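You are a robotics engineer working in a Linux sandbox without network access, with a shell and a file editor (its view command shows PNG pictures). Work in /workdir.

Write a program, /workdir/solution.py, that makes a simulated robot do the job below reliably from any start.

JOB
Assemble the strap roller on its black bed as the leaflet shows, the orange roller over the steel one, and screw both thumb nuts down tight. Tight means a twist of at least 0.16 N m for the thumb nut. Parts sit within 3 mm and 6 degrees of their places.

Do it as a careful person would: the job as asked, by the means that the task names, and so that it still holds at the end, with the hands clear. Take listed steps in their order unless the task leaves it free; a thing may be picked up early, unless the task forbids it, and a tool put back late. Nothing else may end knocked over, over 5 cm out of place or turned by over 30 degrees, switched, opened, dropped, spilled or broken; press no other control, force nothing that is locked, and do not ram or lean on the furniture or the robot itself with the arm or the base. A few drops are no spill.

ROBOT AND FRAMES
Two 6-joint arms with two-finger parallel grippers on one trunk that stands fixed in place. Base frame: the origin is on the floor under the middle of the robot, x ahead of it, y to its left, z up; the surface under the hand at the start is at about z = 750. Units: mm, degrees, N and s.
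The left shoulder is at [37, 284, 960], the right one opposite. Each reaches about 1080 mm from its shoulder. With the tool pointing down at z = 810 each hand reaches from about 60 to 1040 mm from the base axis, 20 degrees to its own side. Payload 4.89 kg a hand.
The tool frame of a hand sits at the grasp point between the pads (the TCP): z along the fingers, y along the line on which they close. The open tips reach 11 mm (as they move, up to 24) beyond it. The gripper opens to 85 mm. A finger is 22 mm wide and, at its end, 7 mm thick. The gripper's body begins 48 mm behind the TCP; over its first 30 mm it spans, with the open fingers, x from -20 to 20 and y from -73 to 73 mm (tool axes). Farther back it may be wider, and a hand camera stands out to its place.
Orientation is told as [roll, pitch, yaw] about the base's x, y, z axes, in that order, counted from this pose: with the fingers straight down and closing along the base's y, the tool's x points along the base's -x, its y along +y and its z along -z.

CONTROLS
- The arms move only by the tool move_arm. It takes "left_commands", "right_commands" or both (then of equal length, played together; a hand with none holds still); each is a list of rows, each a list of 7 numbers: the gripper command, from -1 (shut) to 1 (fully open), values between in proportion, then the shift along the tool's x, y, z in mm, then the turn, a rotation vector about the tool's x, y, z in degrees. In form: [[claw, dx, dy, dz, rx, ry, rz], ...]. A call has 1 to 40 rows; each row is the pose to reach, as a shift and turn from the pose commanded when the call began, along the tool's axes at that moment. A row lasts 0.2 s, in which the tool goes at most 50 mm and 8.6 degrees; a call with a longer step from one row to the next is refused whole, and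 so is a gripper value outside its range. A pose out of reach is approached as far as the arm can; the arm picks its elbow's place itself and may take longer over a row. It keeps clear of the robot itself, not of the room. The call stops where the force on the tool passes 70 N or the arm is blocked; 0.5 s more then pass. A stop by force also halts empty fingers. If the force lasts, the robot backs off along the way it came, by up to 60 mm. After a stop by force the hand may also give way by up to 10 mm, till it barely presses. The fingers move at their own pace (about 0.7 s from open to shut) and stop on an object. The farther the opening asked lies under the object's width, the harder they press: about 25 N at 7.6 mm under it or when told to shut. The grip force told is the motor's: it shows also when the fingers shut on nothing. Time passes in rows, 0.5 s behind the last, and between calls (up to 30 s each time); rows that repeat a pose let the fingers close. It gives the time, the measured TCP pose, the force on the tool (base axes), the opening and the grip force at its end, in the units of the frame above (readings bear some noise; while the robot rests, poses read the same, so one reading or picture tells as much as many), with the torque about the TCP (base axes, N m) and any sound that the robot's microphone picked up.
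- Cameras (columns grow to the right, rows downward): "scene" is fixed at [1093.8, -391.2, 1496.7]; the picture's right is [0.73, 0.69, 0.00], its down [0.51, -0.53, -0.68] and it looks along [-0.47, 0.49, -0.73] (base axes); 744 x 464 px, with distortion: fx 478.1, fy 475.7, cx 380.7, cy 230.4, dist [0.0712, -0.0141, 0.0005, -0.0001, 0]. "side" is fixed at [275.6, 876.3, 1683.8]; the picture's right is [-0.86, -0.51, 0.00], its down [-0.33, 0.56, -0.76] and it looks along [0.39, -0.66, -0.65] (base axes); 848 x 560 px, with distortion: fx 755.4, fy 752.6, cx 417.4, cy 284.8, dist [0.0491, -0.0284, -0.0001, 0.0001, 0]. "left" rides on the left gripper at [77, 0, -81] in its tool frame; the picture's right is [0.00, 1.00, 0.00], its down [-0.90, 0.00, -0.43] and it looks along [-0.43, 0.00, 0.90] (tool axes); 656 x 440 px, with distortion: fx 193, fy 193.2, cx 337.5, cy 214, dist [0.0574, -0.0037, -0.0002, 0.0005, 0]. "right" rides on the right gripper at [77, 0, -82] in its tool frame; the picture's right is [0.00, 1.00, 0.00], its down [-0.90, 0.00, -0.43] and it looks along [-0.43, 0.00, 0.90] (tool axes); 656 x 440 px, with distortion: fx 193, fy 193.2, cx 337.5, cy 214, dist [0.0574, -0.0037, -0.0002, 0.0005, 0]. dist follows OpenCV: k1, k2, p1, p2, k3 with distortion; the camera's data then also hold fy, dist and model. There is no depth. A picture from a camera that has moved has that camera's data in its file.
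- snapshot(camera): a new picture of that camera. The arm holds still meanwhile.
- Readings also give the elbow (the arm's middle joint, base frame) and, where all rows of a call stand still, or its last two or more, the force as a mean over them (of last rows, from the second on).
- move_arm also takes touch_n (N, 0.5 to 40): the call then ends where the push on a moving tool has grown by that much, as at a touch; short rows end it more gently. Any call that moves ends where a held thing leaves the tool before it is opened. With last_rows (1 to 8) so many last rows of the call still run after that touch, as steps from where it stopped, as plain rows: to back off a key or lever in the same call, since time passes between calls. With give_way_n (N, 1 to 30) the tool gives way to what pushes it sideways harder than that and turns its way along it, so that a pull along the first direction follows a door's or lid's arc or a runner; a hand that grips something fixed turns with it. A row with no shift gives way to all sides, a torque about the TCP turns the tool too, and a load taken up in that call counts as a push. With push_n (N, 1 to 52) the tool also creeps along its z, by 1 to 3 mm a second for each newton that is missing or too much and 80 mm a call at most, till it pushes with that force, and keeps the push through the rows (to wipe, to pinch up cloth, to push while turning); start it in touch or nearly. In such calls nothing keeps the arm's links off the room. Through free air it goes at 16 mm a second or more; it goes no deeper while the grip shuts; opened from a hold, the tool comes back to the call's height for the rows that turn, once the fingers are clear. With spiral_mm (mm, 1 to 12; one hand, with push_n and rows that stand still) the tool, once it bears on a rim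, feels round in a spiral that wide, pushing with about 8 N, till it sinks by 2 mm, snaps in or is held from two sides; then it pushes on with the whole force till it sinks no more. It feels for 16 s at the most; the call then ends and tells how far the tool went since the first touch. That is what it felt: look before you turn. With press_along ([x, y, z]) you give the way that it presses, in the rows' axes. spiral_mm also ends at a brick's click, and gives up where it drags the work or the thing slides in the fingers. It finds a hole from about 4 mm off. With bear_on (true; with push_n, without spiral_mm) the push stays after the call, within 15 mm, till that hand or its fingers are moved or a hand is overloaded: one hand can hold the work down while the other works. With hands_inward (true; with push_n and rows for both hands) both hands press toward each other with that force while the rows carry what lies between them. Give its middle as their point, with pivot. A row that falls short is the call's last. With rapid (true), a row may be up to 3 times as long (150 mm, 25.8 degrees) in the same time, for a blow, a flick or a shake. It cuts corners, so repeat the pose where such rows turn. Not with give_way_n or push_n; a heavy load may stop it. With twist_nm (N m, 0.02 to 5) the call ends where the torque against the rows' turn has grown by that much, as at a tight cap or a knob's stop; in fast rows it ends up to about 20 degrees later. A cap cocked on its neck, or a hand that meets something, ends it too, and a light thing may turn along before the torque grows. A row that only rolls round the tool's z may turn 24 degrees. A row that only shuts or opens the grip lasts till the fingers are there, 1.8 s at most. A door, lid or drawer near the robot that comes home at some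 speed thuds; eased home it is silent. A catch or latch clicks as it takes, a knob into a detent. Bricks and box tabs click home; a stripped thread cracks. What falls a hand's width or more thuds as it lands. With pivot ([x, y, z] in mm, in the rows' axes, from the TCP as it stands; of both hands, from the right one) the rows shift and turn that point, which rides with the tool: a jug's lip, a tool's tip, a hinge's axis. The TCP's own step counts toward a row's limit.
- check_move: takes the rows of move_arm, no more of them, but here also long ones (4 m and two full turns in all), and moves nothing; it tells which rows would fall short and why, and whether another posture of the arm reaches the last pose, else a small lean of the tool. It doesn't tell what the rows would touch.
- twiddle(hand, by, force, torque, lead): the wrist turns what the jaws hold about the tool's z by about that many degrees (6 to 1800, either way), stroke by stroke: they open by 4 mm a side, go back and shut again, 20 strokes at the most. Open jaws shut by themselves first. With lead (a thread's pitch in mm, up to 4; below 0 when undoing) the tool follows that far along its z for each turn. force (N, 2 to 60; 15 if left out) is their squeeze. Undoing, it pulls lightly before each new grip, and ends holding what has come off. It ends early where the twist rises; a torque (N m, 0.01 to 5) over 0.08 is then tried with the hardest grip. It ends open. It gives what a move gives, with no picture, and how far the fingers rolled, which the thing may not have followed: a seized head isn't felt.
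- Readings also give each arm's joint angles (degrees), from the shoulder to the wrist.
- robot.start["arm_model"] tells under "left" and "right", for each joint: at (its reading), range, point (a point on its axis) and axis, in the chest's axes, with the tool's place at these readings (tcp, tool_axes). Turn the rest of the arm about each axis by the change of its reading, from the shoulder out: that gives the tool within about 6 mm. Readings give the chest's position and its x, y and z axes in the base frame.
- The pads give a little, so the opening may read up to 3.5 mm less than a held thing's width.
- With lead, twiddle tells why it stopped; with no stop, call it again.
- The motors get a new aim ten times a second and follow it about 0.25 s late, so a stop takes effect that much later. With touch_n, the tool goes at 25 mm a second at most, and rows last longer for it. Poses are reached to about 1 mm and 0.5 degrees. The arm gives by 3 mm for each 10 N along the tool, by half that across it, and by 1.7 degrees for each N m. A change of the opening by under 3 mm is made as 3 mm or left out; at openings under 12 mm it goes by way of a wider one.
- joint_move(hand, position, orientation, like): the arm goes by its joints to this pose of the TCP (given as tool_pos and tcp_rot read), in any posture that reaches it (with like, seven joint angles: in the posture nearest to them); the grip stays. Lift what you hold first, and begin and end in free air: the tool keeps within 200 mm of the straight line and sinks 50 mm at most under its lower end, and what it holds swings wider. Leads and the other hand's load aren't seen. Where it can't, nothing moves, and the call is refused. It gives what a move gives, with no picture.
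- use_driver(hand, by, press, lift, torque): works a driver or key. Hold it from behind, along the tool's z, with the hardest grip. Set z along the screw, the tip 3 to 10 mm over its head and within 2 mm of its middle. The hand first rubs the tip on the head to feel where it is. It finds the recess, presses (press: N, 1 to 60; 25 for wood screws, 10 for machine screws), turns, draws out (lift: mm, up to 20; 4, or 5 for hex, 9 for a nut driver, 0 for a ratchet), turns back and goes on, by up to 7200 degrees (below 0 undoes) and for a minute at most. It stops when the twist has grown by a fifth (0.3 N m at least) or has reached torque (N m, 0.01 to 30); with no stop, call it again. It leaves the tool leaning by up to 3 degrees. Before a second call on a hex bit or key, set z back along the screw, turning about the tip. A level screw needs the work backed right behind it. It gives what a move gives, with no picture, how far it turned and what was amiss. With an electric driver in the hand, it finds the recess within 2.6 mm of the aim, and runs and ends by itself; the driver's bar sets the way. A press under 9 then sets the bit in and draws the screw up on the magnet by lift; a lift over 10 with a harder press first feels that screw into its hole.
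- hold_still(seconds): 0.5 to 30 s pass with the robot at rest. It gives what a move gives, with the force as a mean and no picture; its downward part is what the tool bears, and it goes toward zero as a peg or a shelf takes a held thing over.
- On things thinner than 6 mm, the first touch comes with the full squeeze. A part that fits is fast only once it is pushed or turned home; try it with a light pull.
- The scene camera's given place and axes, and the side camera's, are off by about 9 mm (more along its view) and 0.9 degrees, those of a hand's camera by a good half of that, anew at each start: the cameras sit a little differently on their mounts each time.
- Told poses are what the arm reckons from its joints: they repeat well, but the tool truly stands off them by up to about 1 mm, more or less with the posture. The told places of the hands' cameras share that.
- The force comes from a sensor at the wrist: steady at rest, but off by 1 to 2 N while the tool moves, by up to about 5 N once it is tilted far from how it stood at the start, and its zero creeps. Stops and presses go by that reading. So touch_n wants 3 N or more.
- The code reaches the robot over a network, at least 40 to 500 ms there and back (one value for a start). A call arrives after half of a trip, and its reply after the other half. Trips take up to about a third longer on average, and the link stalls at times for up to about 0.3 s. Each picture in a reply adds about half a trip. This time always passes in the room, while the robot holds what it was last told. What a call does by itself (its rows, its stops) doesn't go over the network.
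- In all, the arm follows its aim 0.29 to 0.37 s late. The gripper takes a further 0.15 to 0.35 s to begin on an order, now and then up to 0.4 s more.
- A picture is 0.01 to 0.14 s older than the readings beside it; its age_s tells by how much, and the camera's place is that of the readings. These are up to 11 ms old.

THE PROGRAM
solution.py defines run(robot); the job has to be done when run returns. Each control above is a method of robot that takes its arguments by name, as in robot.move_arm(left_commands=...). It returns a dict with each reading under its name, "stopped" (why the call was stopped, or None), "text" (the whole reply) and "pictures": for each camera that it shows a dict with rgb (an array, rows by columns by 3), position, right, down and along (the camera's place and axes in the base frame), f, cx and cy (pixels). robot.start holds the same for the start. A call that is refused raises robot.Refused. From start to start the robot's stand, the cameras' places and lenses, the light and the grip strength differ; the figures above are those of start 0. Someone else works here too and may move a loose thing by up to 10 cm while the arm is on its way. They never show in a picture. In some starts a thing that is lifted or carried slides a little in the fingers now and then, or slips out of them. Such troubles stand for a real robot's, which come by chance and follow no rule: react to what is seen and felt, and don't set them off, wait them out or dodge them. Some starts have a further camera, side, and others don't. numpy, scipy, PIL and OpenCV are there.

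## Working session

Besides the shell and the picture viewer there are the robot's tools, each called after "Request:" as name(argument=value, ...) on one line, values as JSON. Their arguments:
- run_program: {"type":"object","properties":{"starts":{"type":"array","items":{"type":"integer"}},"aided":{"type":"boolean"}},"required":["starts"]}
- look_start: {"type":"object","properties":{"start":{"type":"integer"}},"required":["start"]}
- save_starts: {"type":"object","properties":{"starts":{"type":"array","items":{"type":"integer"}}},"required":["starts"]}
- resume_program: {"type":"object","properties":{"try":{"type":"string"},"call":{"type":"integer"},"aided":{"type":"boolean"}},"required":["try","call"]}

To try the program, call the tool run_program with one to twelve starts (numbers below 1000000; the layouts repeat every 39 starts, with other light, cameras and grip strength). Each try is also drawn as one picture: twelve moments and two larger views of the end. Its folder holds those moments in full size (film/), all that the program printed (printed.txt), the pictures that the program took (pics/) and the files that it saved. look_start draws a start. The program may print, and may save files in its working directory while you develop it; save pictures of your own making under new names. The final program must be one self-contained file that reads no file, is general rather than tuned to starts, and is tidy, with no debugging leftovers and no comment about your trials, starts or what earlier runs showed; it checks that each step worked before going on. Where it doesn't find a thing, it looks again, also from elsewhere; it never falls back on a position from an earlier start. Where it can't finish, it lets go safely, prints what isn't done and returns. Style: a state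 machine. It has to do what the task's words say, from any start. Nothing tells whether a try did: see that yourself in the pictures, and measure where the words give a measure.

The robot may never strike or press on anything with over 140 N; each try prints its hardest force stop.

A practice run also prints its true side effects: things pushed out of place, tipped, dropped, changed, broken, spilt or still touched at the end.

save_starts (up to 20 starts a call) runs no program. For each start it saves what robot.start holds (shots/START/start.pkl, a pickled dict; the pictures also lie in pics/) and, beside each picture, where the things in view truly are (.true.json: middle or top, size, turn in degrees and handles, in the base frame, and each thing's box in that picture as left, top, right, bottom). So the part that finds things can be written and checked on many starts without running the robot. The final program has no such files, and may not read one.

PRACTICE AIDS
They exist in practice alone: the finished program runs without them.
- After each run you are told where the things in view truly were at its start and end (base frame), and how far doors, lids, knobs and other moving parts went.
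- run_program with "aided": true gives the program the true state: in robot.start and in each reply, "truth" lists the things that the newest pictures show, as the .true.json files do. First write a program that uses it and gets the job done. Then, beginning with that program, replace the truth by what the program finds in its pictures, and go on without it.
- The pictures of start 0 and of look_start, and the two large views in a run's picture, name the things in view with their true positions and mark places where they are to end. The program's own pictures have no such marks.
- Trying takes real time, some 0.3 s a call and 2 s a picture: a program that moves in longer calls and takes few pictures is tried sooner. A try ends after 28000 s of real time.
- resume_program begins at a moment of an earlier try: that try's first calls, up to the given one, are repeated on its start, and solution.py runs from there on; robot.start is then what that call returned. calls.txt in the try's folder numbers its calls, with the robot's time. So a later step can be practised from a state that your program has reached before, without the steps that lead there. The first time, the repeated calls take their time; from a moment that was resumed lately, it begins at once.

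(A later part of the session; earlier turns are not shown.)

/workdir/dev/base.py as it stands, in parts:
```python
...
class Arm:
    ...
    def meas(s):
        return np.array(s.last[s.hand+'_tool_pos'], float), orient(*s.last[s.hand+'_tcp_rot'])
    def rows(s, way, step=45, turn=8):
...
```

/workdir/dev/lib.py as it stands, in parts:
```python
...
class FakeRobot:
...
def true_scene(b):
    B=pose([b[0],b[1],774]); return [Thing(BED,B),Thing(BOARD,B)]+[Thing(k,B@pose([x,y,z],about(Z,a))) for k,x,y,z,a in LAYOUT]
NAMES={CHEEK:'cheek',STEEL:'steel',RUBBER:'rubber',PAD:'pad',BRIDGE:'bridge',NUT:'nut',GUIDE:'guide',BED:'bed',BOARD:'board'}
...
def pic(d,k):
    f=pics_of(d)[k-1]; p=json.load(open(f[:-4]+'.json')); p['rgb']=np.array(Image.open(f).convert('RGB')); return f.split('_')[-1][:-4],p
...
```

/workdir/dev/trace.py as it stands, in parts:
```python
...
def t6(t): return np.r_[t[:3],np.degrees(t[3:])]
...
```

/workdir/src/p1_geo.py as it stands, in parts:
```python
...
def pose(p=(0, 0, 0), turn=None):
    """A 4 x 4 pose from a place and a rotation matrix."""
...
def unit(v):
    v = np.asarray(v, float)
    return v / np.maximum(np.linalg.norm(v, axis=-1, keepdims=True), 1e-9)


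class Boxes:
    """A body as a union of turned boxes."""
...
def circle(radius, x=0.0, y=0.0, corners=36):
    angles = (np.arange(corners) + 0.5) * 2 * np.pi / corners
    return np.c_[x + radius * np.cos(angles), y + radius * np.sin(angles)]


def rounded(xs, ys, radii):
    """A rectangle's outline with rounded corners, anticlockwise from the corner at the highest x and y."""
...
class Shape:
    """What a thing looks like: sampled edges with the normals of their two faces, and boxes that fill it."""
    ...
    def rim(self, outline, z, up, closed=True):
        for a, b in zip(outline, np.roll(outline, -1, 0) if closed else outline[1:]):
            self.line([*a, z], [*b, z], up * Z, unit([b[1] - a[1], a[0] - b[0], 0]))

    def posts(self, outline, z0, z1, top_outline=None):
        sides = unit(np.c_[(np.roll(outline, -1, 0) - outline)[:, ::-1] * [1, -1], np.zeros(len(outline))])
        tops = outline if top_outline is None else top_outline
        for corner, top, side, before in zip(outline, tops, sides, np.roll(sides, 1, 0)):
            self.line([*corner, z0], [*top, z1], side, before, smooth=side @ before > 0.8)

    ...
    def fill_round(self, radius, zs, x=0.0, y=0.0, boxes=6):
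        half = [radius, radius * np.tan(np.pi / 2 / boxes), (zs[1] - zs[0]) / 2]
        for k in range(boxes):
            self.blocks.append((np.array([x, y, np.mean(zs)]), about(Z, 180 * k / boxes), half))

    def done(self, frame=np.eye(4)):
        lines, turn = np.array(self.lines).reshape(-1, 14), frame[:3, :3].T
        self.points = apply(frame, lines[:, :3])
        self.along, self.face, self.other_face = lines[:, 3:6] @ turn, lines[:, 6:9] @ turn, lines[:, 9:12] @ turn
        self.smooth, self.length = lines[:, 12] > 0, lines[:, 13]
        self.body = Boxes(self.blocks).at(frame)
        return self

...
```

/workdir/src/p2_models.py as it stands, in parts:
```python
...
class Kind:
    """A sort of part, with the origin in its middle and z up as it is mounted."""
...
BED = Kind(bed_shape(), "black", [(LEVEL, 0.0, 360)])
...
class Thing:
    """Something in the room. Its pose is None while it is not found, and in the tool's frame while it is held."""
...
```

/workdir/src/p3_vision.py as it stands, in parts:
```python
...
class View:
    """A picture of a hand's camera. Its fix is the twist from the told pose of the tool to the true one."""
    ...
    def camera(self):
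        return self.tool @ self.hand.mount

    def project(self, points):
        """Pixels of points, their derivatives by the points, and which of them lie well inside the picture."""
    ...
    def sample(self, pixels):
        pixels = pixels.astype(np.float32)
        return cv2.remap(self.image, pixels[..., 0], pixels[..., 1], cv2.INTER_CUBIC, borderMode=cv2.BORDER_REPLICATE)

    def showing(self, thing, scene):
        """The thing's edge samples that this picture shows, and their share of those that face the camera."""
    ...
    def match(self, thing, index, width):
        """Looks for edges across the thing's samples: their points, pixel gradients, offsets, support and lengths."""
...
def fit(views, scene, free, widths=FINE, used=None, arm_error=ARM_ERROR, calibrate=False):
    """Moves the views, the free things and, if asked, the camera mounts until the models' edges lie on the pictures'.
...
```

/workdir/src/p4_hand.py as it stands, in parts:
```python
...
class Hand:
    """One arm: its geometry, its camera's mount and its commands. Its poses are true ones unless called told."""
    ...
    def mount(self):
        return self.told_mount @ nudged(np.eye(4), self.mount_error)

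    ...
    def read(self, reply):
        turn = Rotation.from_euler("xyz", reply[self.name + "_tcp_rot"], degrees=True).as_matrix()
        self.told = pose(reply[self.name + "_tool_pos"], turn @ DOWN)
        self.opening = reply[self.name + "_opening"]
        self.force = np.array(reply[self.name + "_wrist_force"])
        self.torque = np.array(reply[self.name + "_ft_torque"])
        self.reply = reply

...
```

View /workdir/v/a.png

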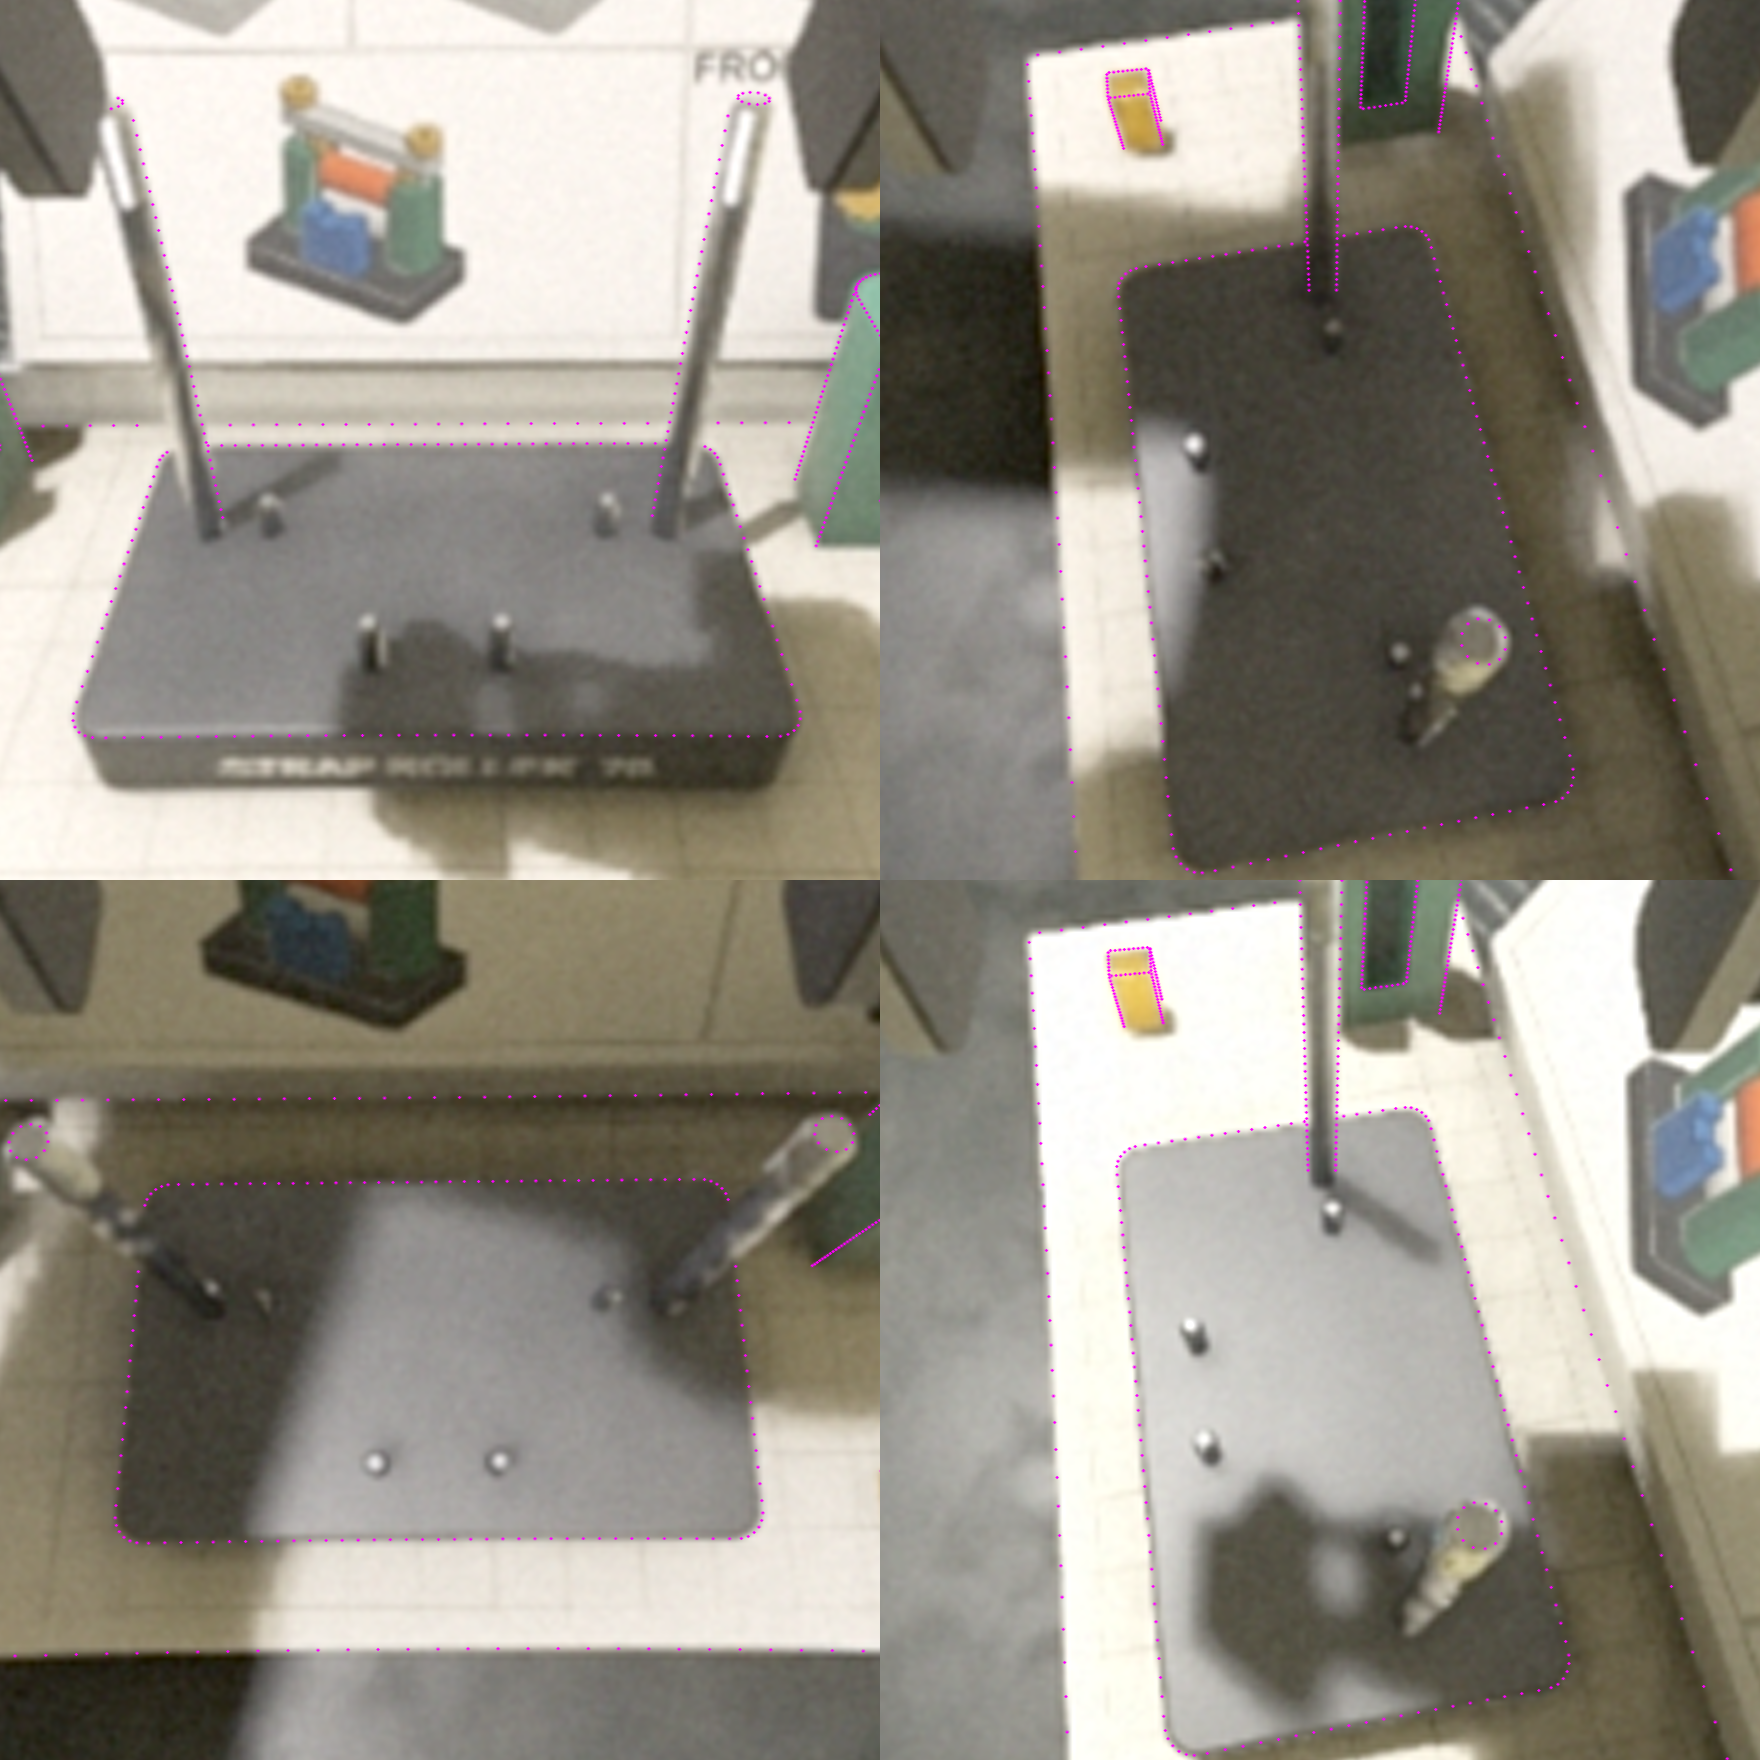

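```bash
cd /workdir; cat > dev/t7.py <<'E'
exec(open('/workdir/dev/lib.py').read())
R=FakeRobot(pickle.load(open('/workdir/shots/18/start.pkl','rb'))); H={n:Hand(R,n) for n in('left','right')}
shots=pickle.load(open('/workdir/runs/005_start18/shots.pkl','rb')); P,T,mount,fix=pickle.load(open('/workdir/dev/meas.pkl','rb'))
for n in H: H[n].mount_error=mount[n]
d=glob.glob('/workdir/runs/007*')[0]
PP=[(s[0],s[2]) for s in shots]+[pic(d,k) for k in range(2,15)]
def mk(g):
    V=[]
    for n,p in PP:
        V.append(View(H[n],dict(p,rgb=255*(p['rgb']/255.)**g)))
    return V
def probe(build):
    sh=Shape(2.0); build(sh); sh.blocks=BED.shape.blocks; return Kind(sh.done(),'black')
BED.shape.blocks=BED.shape.blocks[:1]
s2=Shape(); s2.blocks=BED.shape.blocks
for sd in(1,-1): s2.fill_round(4,(24,144),12,61*sd,4)
BED.shape.body=Boxes(s2.blocks)
probes={'top':probe(lambda s:s.rim(rounded((-48,48),(-82,82),7),24,1)),'bottom':probe(lambda s:s.rim(rounded((-48,48),(-82,82),7),0,-1)),
 'corner':probe(lambda s:s.posts(rounded((-48,48),(-82,82),7),2,22)),
 'studlow':probe(lambda s:[s.posts(circle(4,12,61*k),30,118) for k in(1,-1)]),'studup':probe(lambda s:[s.posts(circle(4,12,61*k),124,141) for k in(1,-1)]),
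 'tip4':probe(lambda s:[s.rim(circle(4,12,61*k,24),143,1) for k in(1,-1)]),'tip3':probe(lambda s:[s.rim(circle(3,12,61*k,24),144,1) for k in(1,-1)])}
for g in (1.0,2.2):
    V=mk(g); S=true_scene((760,55))
    fit(V,S,{},calibrate=True); print('gamma',g,[t6(h.mount_error) for h in H.values()],'fix rms',t6(np.std([v.fix for v in V],0)),'mean',t6(np.mean([v.fix for v in V],0)))
    for name,k in list(probes.items())+[(NAMES[t.kind],t) for t in S[1:]]:
        th=k if isinstance(k,Thing) else Thing(k,S[0].pose); rows=[]; sc=S if th is k else S[1:]
        for v in V:
            idx,_=v.showing(th,sc)
            if len(idx)<4: continue
            pts,grad,off,sup,ln=v.match(th,idx,1.0); sh=th.kind.shape
            out=(sh.face[idx]+sh.other_face[idx])@th.pose[:3,:3].T; out=unit(out)
            ray=unit(v.camera[:3,3]-pts); sil=((ray*(sh.face[idx]@th.pose[:3,:3].T)).sum(1)>0)^((ray*(sh.other_face[idx]@th.pose[:3,:3].T)).sum(1)>0)
            gn=np.linalg.norm(grad,axis=1); sg=np.sign((grad*out).sum(1))
            a=v.sample(v.project(pts+grad/gn[:,None]**2*2*sg[:,None])[0][None])[0].mean(1); b=v.sample(v.project(pts-grad/gn[:,None]**2*2*sg[:,None])[0][None])[0].mean(1)
            rows.append(np.c_[off*sg,gn,(b-a)/(a+b+20),sup/(sup+.15)*ln,sil])
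        r=np.vstack(rows); txt=f'{name:8s}'
        for m in (r[:,4]>0,r[:,4]==0):
            if m.sum()<30: continue
            q=r[m]; A=np.c_[q[:,1],q[:,2]]*np.sqrt(q[:,3:4]); c=np.linalg.lstsq(A,q[:,0]*np.sqrt(q[:,3]),rcond=None)[0]
            txt+=f' | n={m.sum():5d} mean px {np.average(q[:,0],weights=q[:,3]):5.2f} sd {np.sqrt(np.cov(q[:,0],aweights=q[:,3])):.2f} geo mm {c[0]:5.2f} polarity px {c[1]:5.2f} (pol {np.average(q[:,2],weights=q[:,3]):5.2f})'
        print(txt)
E
python3 dev/t7.py
```

```text
gamma 1.0 [array([ 0.66, -3.4 , -1.9 , -0.09,  0.47,  0.36]), array([-2.47, -3.03, -8.5 , -0.39,  0.65, -0.03])] fix rms [0.38 0.32 0.26 0.08 0.09 0.05] mean [-0.37  0.14 -0.02  0.02 -0.01  0.  ]
top      | n= 6244 mean px -0.41 sd 0.39 geo mm -0.32 polarity px  0.25 (pol -0.24) | n= 2272 mean px -0.15 sd 0.73 geo mm -0.16 polarity px -2.06 (pol -0.05)Traceback (most recent call last):
  File "/workdir/dev/t7.py", line 36, in <module>
    r=np.vstack(rows); txt=f'{name:8s}'
    return _nx.concatenate(arrs, 0, dtype=dtype, casting=casting)
           ~~~~~~~~~~~~~~~^^^^^^^^^^^^^^^^^^^^^^^^^^^^^^^^^^^^^^^
ValueError: need at least one array to concatenate
```

```bash
cd /workdir; ls; wc -l src/* dev/*.py; cat build.sh; cat src/p1_geo.py src/p2_models.py
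```

```text
build.sh
dev
pics
runs
shots
solution.py
src
start0
v
   192 src/p1_geo.py
   235 src/p2_models.py
   309 src/p3_vision.py
   176 src/p4_hand.py
   202 src/p5_plan.py
   167 src/p6_room.py
   166 src/p7_job.py
   101 dev/base.py
   170 dev/geo.py
    48 dev/lib.py
   116 dev/measure.py
    15 dev/mont.py
    10 dev/showshots.py
    22 dev/t1.py
    17 dev/t2.py
    23 dev/t3.py
    18 dev/t4.py
    14 dev/t5.py
    10 dev/t6.py
    41 dev/t7.py
    79 dev/trace.py
  2131 total
#!/bin/bash
# build.sh [dev [extra.py]]
cd /workdir; cat src/p[0-9]*.py > solution.py
if [ "$1" = dev ]; then cat dev/trace.py >> solution.py; [ -n "$2" ] && cat "$2" >> solution.py; fi
python3 -c "exec(open('solution.py').read())" && wc -l solution.py
"""Assembles the strap roller in the leaflet's order and tightens its thumb nuts.

The hand cameras are calibrated on the bed, and every part is found by matching the edges of its model to their
pictures. Hand, grip and path are planned for reach and clearance. A state machine picks each part, measures it in
the fingers, lowers it by touch, checks its seat, and searches for it again if it was moved or lost.
Lengths are in mm, angles in degrees unless they are part of a twist, and poses are 4 x 4 matrices.
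"""
from collections import Counter
from dataclasses import dataclass, field
from functools import lru_cache
from itertools import product

import cv2
import numpy as np
from scipy.spatial.transform import Rotation

X, Y, Z = np.eye(3)
SIGNS = np.array(list(product((1, -1), repeat=3)))


# ---------------------------------------------------------------- geometry

def pose(p=(0, 0, 0), turn=None):
    """A 4 x 4 pose from a place and a rotation matrix."""
    m = np.eye(4)
    m[:3, 3] = p
    if turn is not None:
        m[:3, :3] = turn
    return m


def about(axis, degrees):
    return cv2.Rodrigues(np.asarray(axis, float) * np.radians(degrees))[0]


def inverse(m):
    return pose(-m[:3, :3].T @ m[:3, 3], m[:3, :3].T)


def apply(m, points):
    return np.asarray(points, float) @ m[:3, :3].T + m[:3, 3]


def rotvec(turn):
    return Rotation.from_matrix(turn).as_rotvec()


def nudged(m, twist):
    """The pose shifted and turned about its own origin, along the outer axes."""
    return pose(m[:3, 3] + twist[:3], cv2.Rodrigues(np.array(twist[3:], float))[0] @ m[:3, :3])


def difference(m, start):
    return np.r_[m[:3, 3] - start[:3, 3], rotvec(m[:3, :3] @ start[:3, :3].T)]


def unit(v):
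    v = np.asarray(v, float)
    return v / np.maximum(np.linalg.norm(v, axis=-1, keepdims=True), 1e-9)


class Boxes:
    """A body as a union of turned boxes."""

    def __init__(self, items=()):
        items = list(items)
        self.middle = np.array([i[0] for i in items], float).reshape(-1, 3)
        self.axes = np.array([i[1] for i in items], float).reshape(-1, 3, 3)
        self.half = np.array([i[2] for i in items], float).reshape(-1, 3)

    @staticmethod
    def of(middle, axes, half):
        boxes = Boxes()
        boxes.middle, boxes.axes, boxes.half = middle, axes, half
        return boxes

    @staticmethod
    def join(bodies):
        bodies = [Boxes(), *bodies]
        return Boxes.of(*(np.concatenate([getattr(b, k) for b in bodies]) for k in ("middle", "axes", "half")))

    def at(self, m):
        return Boxes.of(apply(m, self.middle), m[:3, :3] @ self.axes, self.half)

    def hides(self, eye, points, margin):
        """Which points have a box, grown by the margin, between them and the eye."""
        if not len(self.half) or not len(points):
            return np.zeros(len(points), bool)
        start = np.einsum("bi,bij->bj", eye - self.middle, self.axes)[:, None]
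        step = (points - eye) @ self.axes
        step[np.abs(step) < 1e-6] = 1e-6
        half = np.maximum(self.half + margin, 0.01)[:, None]
        middle, spread = -start / step, half / np.abs(step)
        enter, leave = (middle - spread).max(2), (middle + spread).min(2)
        return ((enter < leave) & (enter < 1) & (enter > 0)).any(0)

    def gap(self, other, limit=25.0):
        """A lower bound of the distance between two bodies, up to the limit."""
        apart = other.middle[None] - self.middle[:, None]
        extent = [(np.abs(b.axes) * b.half[:, None]).sum(2) for b in (self, other)]
        i, j = np.nonzero((np.abs(apart) - extent[0][:, None] - extent[1][None]).max(2) < limit)
        if not len(i):
            return limit
        a, b = self.axes[i].transpose(0, 2, 1), other.axes[j].transpose(0, 2, 1)
        crossed = np.cross(a[:, :, None], b[:, None]).reshape(-1, 9, 3)
        lines = np.concatenate([a, b, unit(crossed)], 1)
        gaps = (np.abs(lines @ apart[i, j][:, :, None]) - np.abs(lines @ self.axes[i]) @ self.half[i][:, :, None]
                - np.abs(lines @ other.axes[j]) @ other.half[j][:, :, None])[:, :, 0]
        gaps[:, 6:][np.linalg.norm(crossed, axis=2) < 1e-3] = -1e3
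        return min(limit, gaps.max(1).min())


def block(xs, ys, zs):
    spans = np.sort(np.array([xs, ys, zs], float))
    return spans.mean(1), np.eye(3), (spans[:, 1] - spans[:, 0]) / 2


def circle(radius, x=0.0, y=0.0, corners=36):
    angles = (np.arange(corners) + 0.5) * 2 * np.pi / corners
    return np.c_[x + radius * np.cos(angles), y + radius * np.sin(angles)]


def rounded(xs, ys, radii):
    """A rectangle's outline with rounded corners, anticlockwise from the corner at the highest x and y."""
    outline = []
    for k, radius in enumerate(np.broadcast_to(radii, 4)):
        sx, sy = ((1, 1), (-1, 1), (-1, -1), (1, -1))[k]
        angles = np.radians(90 * k + np.linspace(0, 90, 7 if radius else 1))
        outline.append(np.c_[xs[sx > 0] + radius * (np.cos(angles) - sx), ys[sy > 0] + radius * (np.sin(angles) - sy)])
    return np.vstack(outline)


class Shape:
    """What a thing looks like: sampled edges with the normals of their two faces, and boxes that fill it."""

    def __init__(self, spacing=2.0):
        self.spacing, self.lines, self.blocks = spacing, [], []

    def line(self, a, b, face, other_face, smooth=False):
        a, b = np.array(a, float), np.array(b, float)
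        length = np.linalg.norm(b - a)
        count = max(1, int(round(length / self.spacing + 0.013)))
        for share in (np.arange(count) + 0.5) / count:
            self.lines.append(np.r_[a + share * (b - a), unit(b - a), face, other_face, smooth, length / count])

    def rim(self, outline, z, up, closed=True):
        for a, b in zip(outline, np.roll(outline, -1, 0) if closed else outline[1:]):
            self.line([*a, z], [*b, z], up * Z, unit([b[1] - a[1], a[0] - b[0], 0]))

    def posts(self, outline, z0, z1, top_outline=None):
        sides = unit(np.c_[(np.roll(outline, -1, 0) - outline)[:, ::-1] * [1, -1], np.zeros(len(outline))])
        tops = outline if top_outline is None else top_outline
        for corner, top, side, before in zip(outline, tops, sides, np.roll(sides, 1, 0)):
            self.line([*corner, z0], [*top, z1], side, before, smooth=side @ before > 0.8)

    def prism(self, outline, z0, z1):
        self.rim(outline, z0, -1)
        self.rim(outline, z1, 1)
        self.posts(outline, z0, z1)

    def fill(self, xs, ys, zs, radius=0.0):
        xs, ys, cut = np.sort(xs), np.sort(ys), np.array([radius, -radius]) * 0.6
        self.blocks.append(block(xs, ys + cut, zs))
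        if radius:
            self.blocks.append(block(xs + cut, ys, zs))

    def fill_round(self, radius, zs, x=0.0, y=0.0, boxes=6):
        half = [radius, radius * np.tan(np.pi / 2 / boxes), (zs[1] - zs[0]) / 2]
        for k in range(boxes):
            self.blocks.append((np.array([x, y, np.mean(zs)]), about(Z, 180 * k / boxes), half))

    def done(self, frame=np.eye(4)):
        lines, turn = np.array(self.lines).reshape(-1, 14), frame[:3, :3].T
        self.points = apply(frame, lines[:, :3])
        self.along, self.face, self.other_face = lines[:, 3:6] @ turn, lines[:, 6:9] @ turn, lines[:, 9:12] @ turn
        self.smooth, self.length = lines[:, 12] > 0, lines[:, 13]
        self.body = Boxes(self.blocks).at(frame)
        return self

    def seen_from(self, eye):
        """The edge samples that show from a place in the shape's frame."""
        rays = eye - self.points
        one, other = (rays * self.face).sum(1) > 0, (rays * self.other_face).sum(1) > 0
        index = np.nonzero(np.where(self.smooth, one ^ other, one | other))[0]
        return index[~self.body.hides(eye, self.points[index], -0.7)]

    @lru_cache(maxsize=None)
    def outline_from(self, direction):
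        """A few dozen samples, spread evenly over the edges that show from afar in a direction."""
        index = self.seen_from(260 * unit(direction))
        lengths = np.cumsum(self.length[index] * np.linalg.norm(np.cross(self.along[index], unit(direction)), axis=1))
        return index[np.searchsorted(lengths, (np.arange(48) + 0.5) / 48 * lengths[-1])]


# ---------------------------------------------------------------- the kit

TABLE_Z = 750.0
BOARD_THICK, BED_TOP, STUD_TOP = 24.0, 24.0, 144.0
BOARD_X, BOARD_Y = (-75.0, 84.5), (-425.0, 195.0)
BED_X, BED_Y = (-47.5, 47.5), (-81.5, 81.5)
STUD_X, STUD_Y = 12.0, 61.0


def bed_shape():
    """The origin lies on the board, under the middle of the bed."""
    shape = Shape(4.0)
    outline = rounded(BED_X, BED_Y, 7)
    shape.rim(outline, BED_TOP, 1)
    shape.fill(BED_X, BED_Y, (0, BED_TOP))
    shape.spacing = 3.0
    for side in (1, -1):
        stud, tip = circle(4, STUD_X, side * STUD_Y), circle(3, STUD_X, side * STUD_Y, 12)
        shape.posts(stud, BED_TOP + 4, STUD_TOP - 2.5)
        shape.rim(tip, STUD_TOP - 0.2, 1)
        shape.fill_round(4, (BED_TOP, STUD_TOP), STUD_X, side * STUD_Y, 2)
        for x, y in ((STUD_X, 45 * side), (-30, 15 * side)):
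            shape.fill((x - 3, x + 3), (y - 3, y + 3), (BED_TOP, BED_TOP + 12))
    return shape.done()


def board_shape():
    """The project board in the bed's frame, with the table, the parts' cradles and the leaflet on its stand."""
    shape = Shape(8.0)
    shape.rim(rounded(BOARD_X, BOARD_Y, 0), 0, 1)
    shape.fill(BOARD_X, BOARD_Y, (-BOARD_THICK, 0))
    shape.fill((-900, 900), (-1200, 1200), (-100, -BOARD_THICK))
    for side in (1, -1):
        for x in (-3, 57):
            ys = -235 + side * np.array([37.0, 47.0])
            shape.fill((x - 14, x + 14), ys, (0, 11))
            shape.fill((x - 14, x - 8), ys, (0, 22))
            shape.fill((x + 8, x + 14), ys, (0, 22))
        shape.fill((-72, -38), -245 + side * np.array([37.0, 47.0]), (0, 7))
    shape.fill((85, 270), (-295, 145), (-BOARD_THICK, 24))
    sheet = pose([80.5, -75, 25], about(Y, 36.1))
    for xs, zs in (((7, 15), (0, 30)), ((0, 12), (30, 330))):   # a finger may brush the sheet's lower edge
        middle, _, half = block(xs, (-212, 212), zs)
        shape.blocks.append((apply(sheet, middle), sheet[:3, :3], half))
    return shape.done()


def cheek_shape():
    shape = Shape()
    outline = rounded((-20.9, 20.9), (-16.9, 16.9), (12, 12, 0, 0))
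    slot = [[-7.6, -16.9], [-7.6, -4.5], [7.6, -4.5], [7.6, -16.9]]
    shape.rim(outline, -36.9, -1)
    shape.posts(outline, -36.9, 36.8)
    shape.rim(np.vstack([outline[:-1], slot, outline[-1:]]), 36.8, 1)
    shape.rim(circle(4.6, 0, 7, 16)[::-1], 36.8, 1)
    shape.rim(circle(4.6, 0, 7, 16)[::-1], -36.9, -1)
    shape.line([-7.6, -16.9, -18], [7.6, -16.9, -18], -Y, Z)
    for side in (1, -1):
        shape.line([7.6 * side, -16.9, -18], [7.6 * side, -16.9, 36.8], -Y, -side * X)
        shape.fill((7.6 * side, 21 * side), (-17, 8), (-37, 37))
    shape.fill((-13, 13), (-4.5, 17), (-37, 37))
    shape.fill((-17.5, 17.5), (-4.5, 13.5), (-37, 37))
    shape.fill((-21, 21), (-17, 0), (-37, -18))
    return shape.done()


def roller_shape():
    shape = Shape()
    shape.prism(circle(15, corners=48), -35, 35)
    shape.fill_round(15, (-35, 35))
    shape.fill_round(7, (-48.5, 48.5), boxes=3)
    for side in (1, -1):
        shape.posts(circle(7), 35 * side, 48 * side)
        shape.rim(circle(7, corners=20), 48 * side, side)
    return shape.done(pose(turn=about(X, 90)))


def pad_shape():
    shape = Shape(1.5)
    shape.prism(rounded((-6.8, 6.8), (-5.3, 5.3), 0), -13.85, 13.85)
    shape.fill((-7, 7), (-5.5, 5.5), (-14, 14))
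    return shape.done()


def bridge_shape():
    shape = Shape(2.5)
    shape.prism(rounded((-11.8, 11.8), (-73.8, 73.8), 5.8), -5.9, 5.9)
    shape.fill((-12, 12), (-74, 74), (-6, 6), 5)
    for side, up in product((1, -1), repeat=2):
        shape.rim(circle(5, 0, STUD_Y * side, 16)[::-1], 5.9 * up, up)
    return shape.done()


def nut_shape():
    shape = Shape()
    shape.prism(circle(15, corners=12), -3, 8.4)
    shape.rim(circle(9, corners=24), -8.4, -1)
    shape.posts(circle(9, corners=24), -8.4, -3)
    shape.rim(circle(4.2, corners=16)[::-1], 8.4, 1)
    shape.rim(circle(4.2, corners=16)[::-1], -8.4, -1)
    shape.fill_round(14.5, (-3, 8.5))
    shape.fill_round(9, (-8.5, -3), boxes=4)
    return shape.done()


def guide_shape():
    shape = Shape()
    outline = rounded((-12.8, 12.8), (-25.8, 25.8), 2.8)
    shape.rim(outline, -23.4, -1)
    shape.posts(outline, -23.4, 23.3)
    shape.fill((-13, 13), (-26, 26), (-23.5, 16.3), 2.5)
    for side in (1, -1):
        shape.rim(side * rounded((-12.8, 12.8), (11.1, 25.8), (2.8, 2.8, 0, 0)), 23.3, 1)
        shape.rim(circle(3.5, 0, 15 * side, 12)[::-1], -23.4, -1)
        shape.line([12.8 * side, -11.1, 16.3], [12.8 * side, 11.1, 16.3], side * X, Z)
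        shape.fill((-13, 13), (11.1 * side, 26 * side), (0, 23.5), 2.5)
        for end in (1, -1):
            shape.line([12.8 * side, 11.1 * end, 16.3], [12.8 * side, 11.1 * end, 23.3], side * X, -end * Y)
    return shape.done()


@dataclass(eq=False)
class Kind:
    """A sort of part, with the origin in its middle and z up as it is mounted."""
    shape: Shape
    colour: str
    rests: list = field(default_factory=list)   # (turn, height of the origin, turn about the vertical that repeats it)
    alike: list = field(default_factory=list)   # turns that leave it the same
    jaws: list = field(default_factory=list)    # (closing axis, width, points to grip, lengths the tips pass them by)
    swing: float = 180.0                        # how far a grip may lean about the closing axis


LEVEL = np.eye(3)
HALF_TURNS = [LEVEL, about(Z, 180), about(X, 180), about(Y, 180)]
ROLLER = dict(shape=roller_shape(), rests=[(LEVEL, 19.0, 180), (LEVEL, 15.0, 180)],
              alike=[about(Y, a) @ h for a in range(0, 360, 6) for h in HALF_TURNS[:2]],
              jaws=[(X, 30.0, [(0, 0, 0), (0, 12, 0), (0, -12, 0)], (10, 7))], swing=25.0)
BED = Kind(bed_shape(), "black", [(LEVEL, 0.0, 360)])
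BOARD = Kind(board_shape(), "")
STEEL, RUBBER = Kind(colour="grey", **ROLLER), Kind(colour="orange", **ROLLER)
CHEEK = Kind(cheek_shape(), "green",
             [(LEVEL, 37.0, 360), (about(X, 90), 17.0, 360), (about(X, -90), 17.0, 360), (about(Y, 90), 21.0, 360),
              (about(Y, -90), 21.0, 360), (about(X, 180), 37.0, 360)], [LEVEL],
             [(X, 42.0, [(0, -4, 20), (0, -4, 0), (0, -4, -20)], (14, 8, 2)),
              (Y, 34.0, [(0, 0, 20), (0, 0, 0), (0, 0, -20)], (14, 8, 2))])
PAD = Kind(pad_shape(), "brass", [(LEVEL, 14.0, 180), (about(X, 90), 5.5, 180), (about(Y, 90), 7.0, 180)], HALF_TURNS,
           [(X, 14.0, [(0, 0, 6), (0, 0, 0)], (6, 3)), (Y, 11.0, [(0, 0, 6), (0, 0, 0)], (6, 3))])
BRIDGE = Kind(bridge_shape(), "grey", [(LEVEL, 14.0, 180), (LEVEL, 6.0, 180), (about(Y, 90), 12.0, 180)], HALF_TURNS,
              [(X, 24.0, [(0, 0, 0), (0, 18, 0), (0, -18, 0)], (9, 4)), (Z, 12.0, [(0, 0, 0)], (6,))])
NUT = Kind(nut_shape(), "brass", [(LEVEL, 8.5, 30), (about(X, 180), 8.5, 30), (about(Y, 90), 14.5, 360)],
           [about(Z, a) for a in range(0, 360, 30)], [(X, 29.0, [(0, 0, 2.5)], (8.5, 4))])
GUIDE = Kind(guide_shape(), "blue",
             [(LEVEL, 23.5, 180), (about(Y, 90), 13.0, 360), (about(X, 90), 26.0, 360), (about(X, 180), 23.5, 180)],
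             HALF_TURNS[:2], [(Y, 52.0, [(0, 0, 8), (0, 0, -6)], (14, 7)), (X, 26.0, [(0, 0, 4)], (10, 6))])


@dataclass(eq=False)
class Step:
    """One part's place in the leaflet: its seat in the bed's frame, and how far above that it first meets its guides."""
    name: str
    kind: Kind
    seat: np.ndarray
    entry: float


STEPS = [
    Step("left cheek", CHEEK, pose([STUD_X, 54, 61]), 120),
    Step("right cheek", CHEEK, pose([STUD_X, -54, 61], about(Z, 180)), 120),
    Step("steel roller", STEEL, pose([STUD_X, 0, 50]), 63),
    Step("orange roller", RUBBER, pose([STUD_X, 0, 80]), 33),
    Step("left pressure pad", PAD, pose([STUD_X, 43, 101]), 11),
    Step("right pressure pad", PAD, pose([STUD_X, -43, 101]), 11),
    Step("bridge bar", BRIDGE, pose([STUD_X, 0, 121]), 29),
    Step("left thumb nut", NUT, pose([STUD_X, STUD_Y, 135.5]), 17),
    Step("right thumb nut", NUT, pose([STUD_X, -STUD_Y, 135.5]), 17),
    Step("strap guide", GUIDE, pose([-30, 0, 47.5]), 13),
]


@dataclass(eq=False)
class Thing:
    """Something in the room. Its pose is None while it is not found, and in the tool's frame while it is held."""
    kind: Kind
    pose: np.ndarray = None
    holder: object = None
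    step: Step = None
    last_seen: np.ndarray = None

    def place(self, tool=None):
        if self.holder is None:
            return self.pose
        return (self.holder.tool if tool is None else tool) @ self.pose


def bodies(things):
    return Boxes.join([t.kind.shape.body.at(t.pose) for t in things if t.pose is not None and t.holder is None])


# ---------------------------------------------------------------- the robot's shape

FULL_OPENING = 85.0
DOWN = np.diag([-1.0, 1.0, -1.0])
UPPER_ARM, FOREARM, SIDE_OFFSET, WRIST_OFFSET, HAND_LENGTH = 425.0, 392.0, 134.0, 100.0, 242.0


def tip_length(opening):
    """How far the finger tips reach beyond the TCP."""
    return np.sqrt(57.5 ** 2 - (opening / 2 - 5.5) ** 2) - 33.0


def beam(a, b, across, half_width, half_thickness):
    a, b = np.array(a, float), np.array(b, float)
    along = unit(b - a)
    return ((a + b) / 2, np.column_stack([across, np.cross(along, across), along]),
            [half_width, half_thickness, np.linalg.norm(b - a) / 2])


@lru_cache(maxsize=None)
def hand_body(opening, camera=True):
    """The gripper in its tool frame."""
    tip, half, shut = tip_length(opening), opening / 2, 1 - opening / FULL_OPENING
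    blocks = [block((-20, 20), (-45, 45), (-100, -62)), block((-38, 38), (-38, 38), (-290, -95)),
              block((-60, -35), (-24, 24), (-132, -78))]
    for s in (1, -1):
        blocks += [block((-11, 11), (s * half, s * (half + 7)), (tip - 38, tip)),
                   block((-11, 11), (s * half, s * (half + 12)), (tip - 38, tip - 17)),
                   block((-13.5, 13.5), (s * (half + 1), s * (half + 16)), (tip - 50, tip - 35)),
                   beam((0, s * (half + 8), tip - 40), (0, s * (half + 28), tip - 52), X, 13.5, 7),
                   beam((0, s * (half + 25), tip - 46), (0, s * (62 - 7 * shut), 24 * shut - 93), X, 14, 7.5),
                   beam((0, s * 13, -77), (0, s * (half + 7.7), tip - 40), X, 19.5, 6.5)]
    if camera:
        blocks += [(np.array([83.0, 0, -94]), about(Y, -25.5), [17, 17, 17]), block((35, 80), (-8, 8), (-130, -95))]
    return Boxes(blocks)
```

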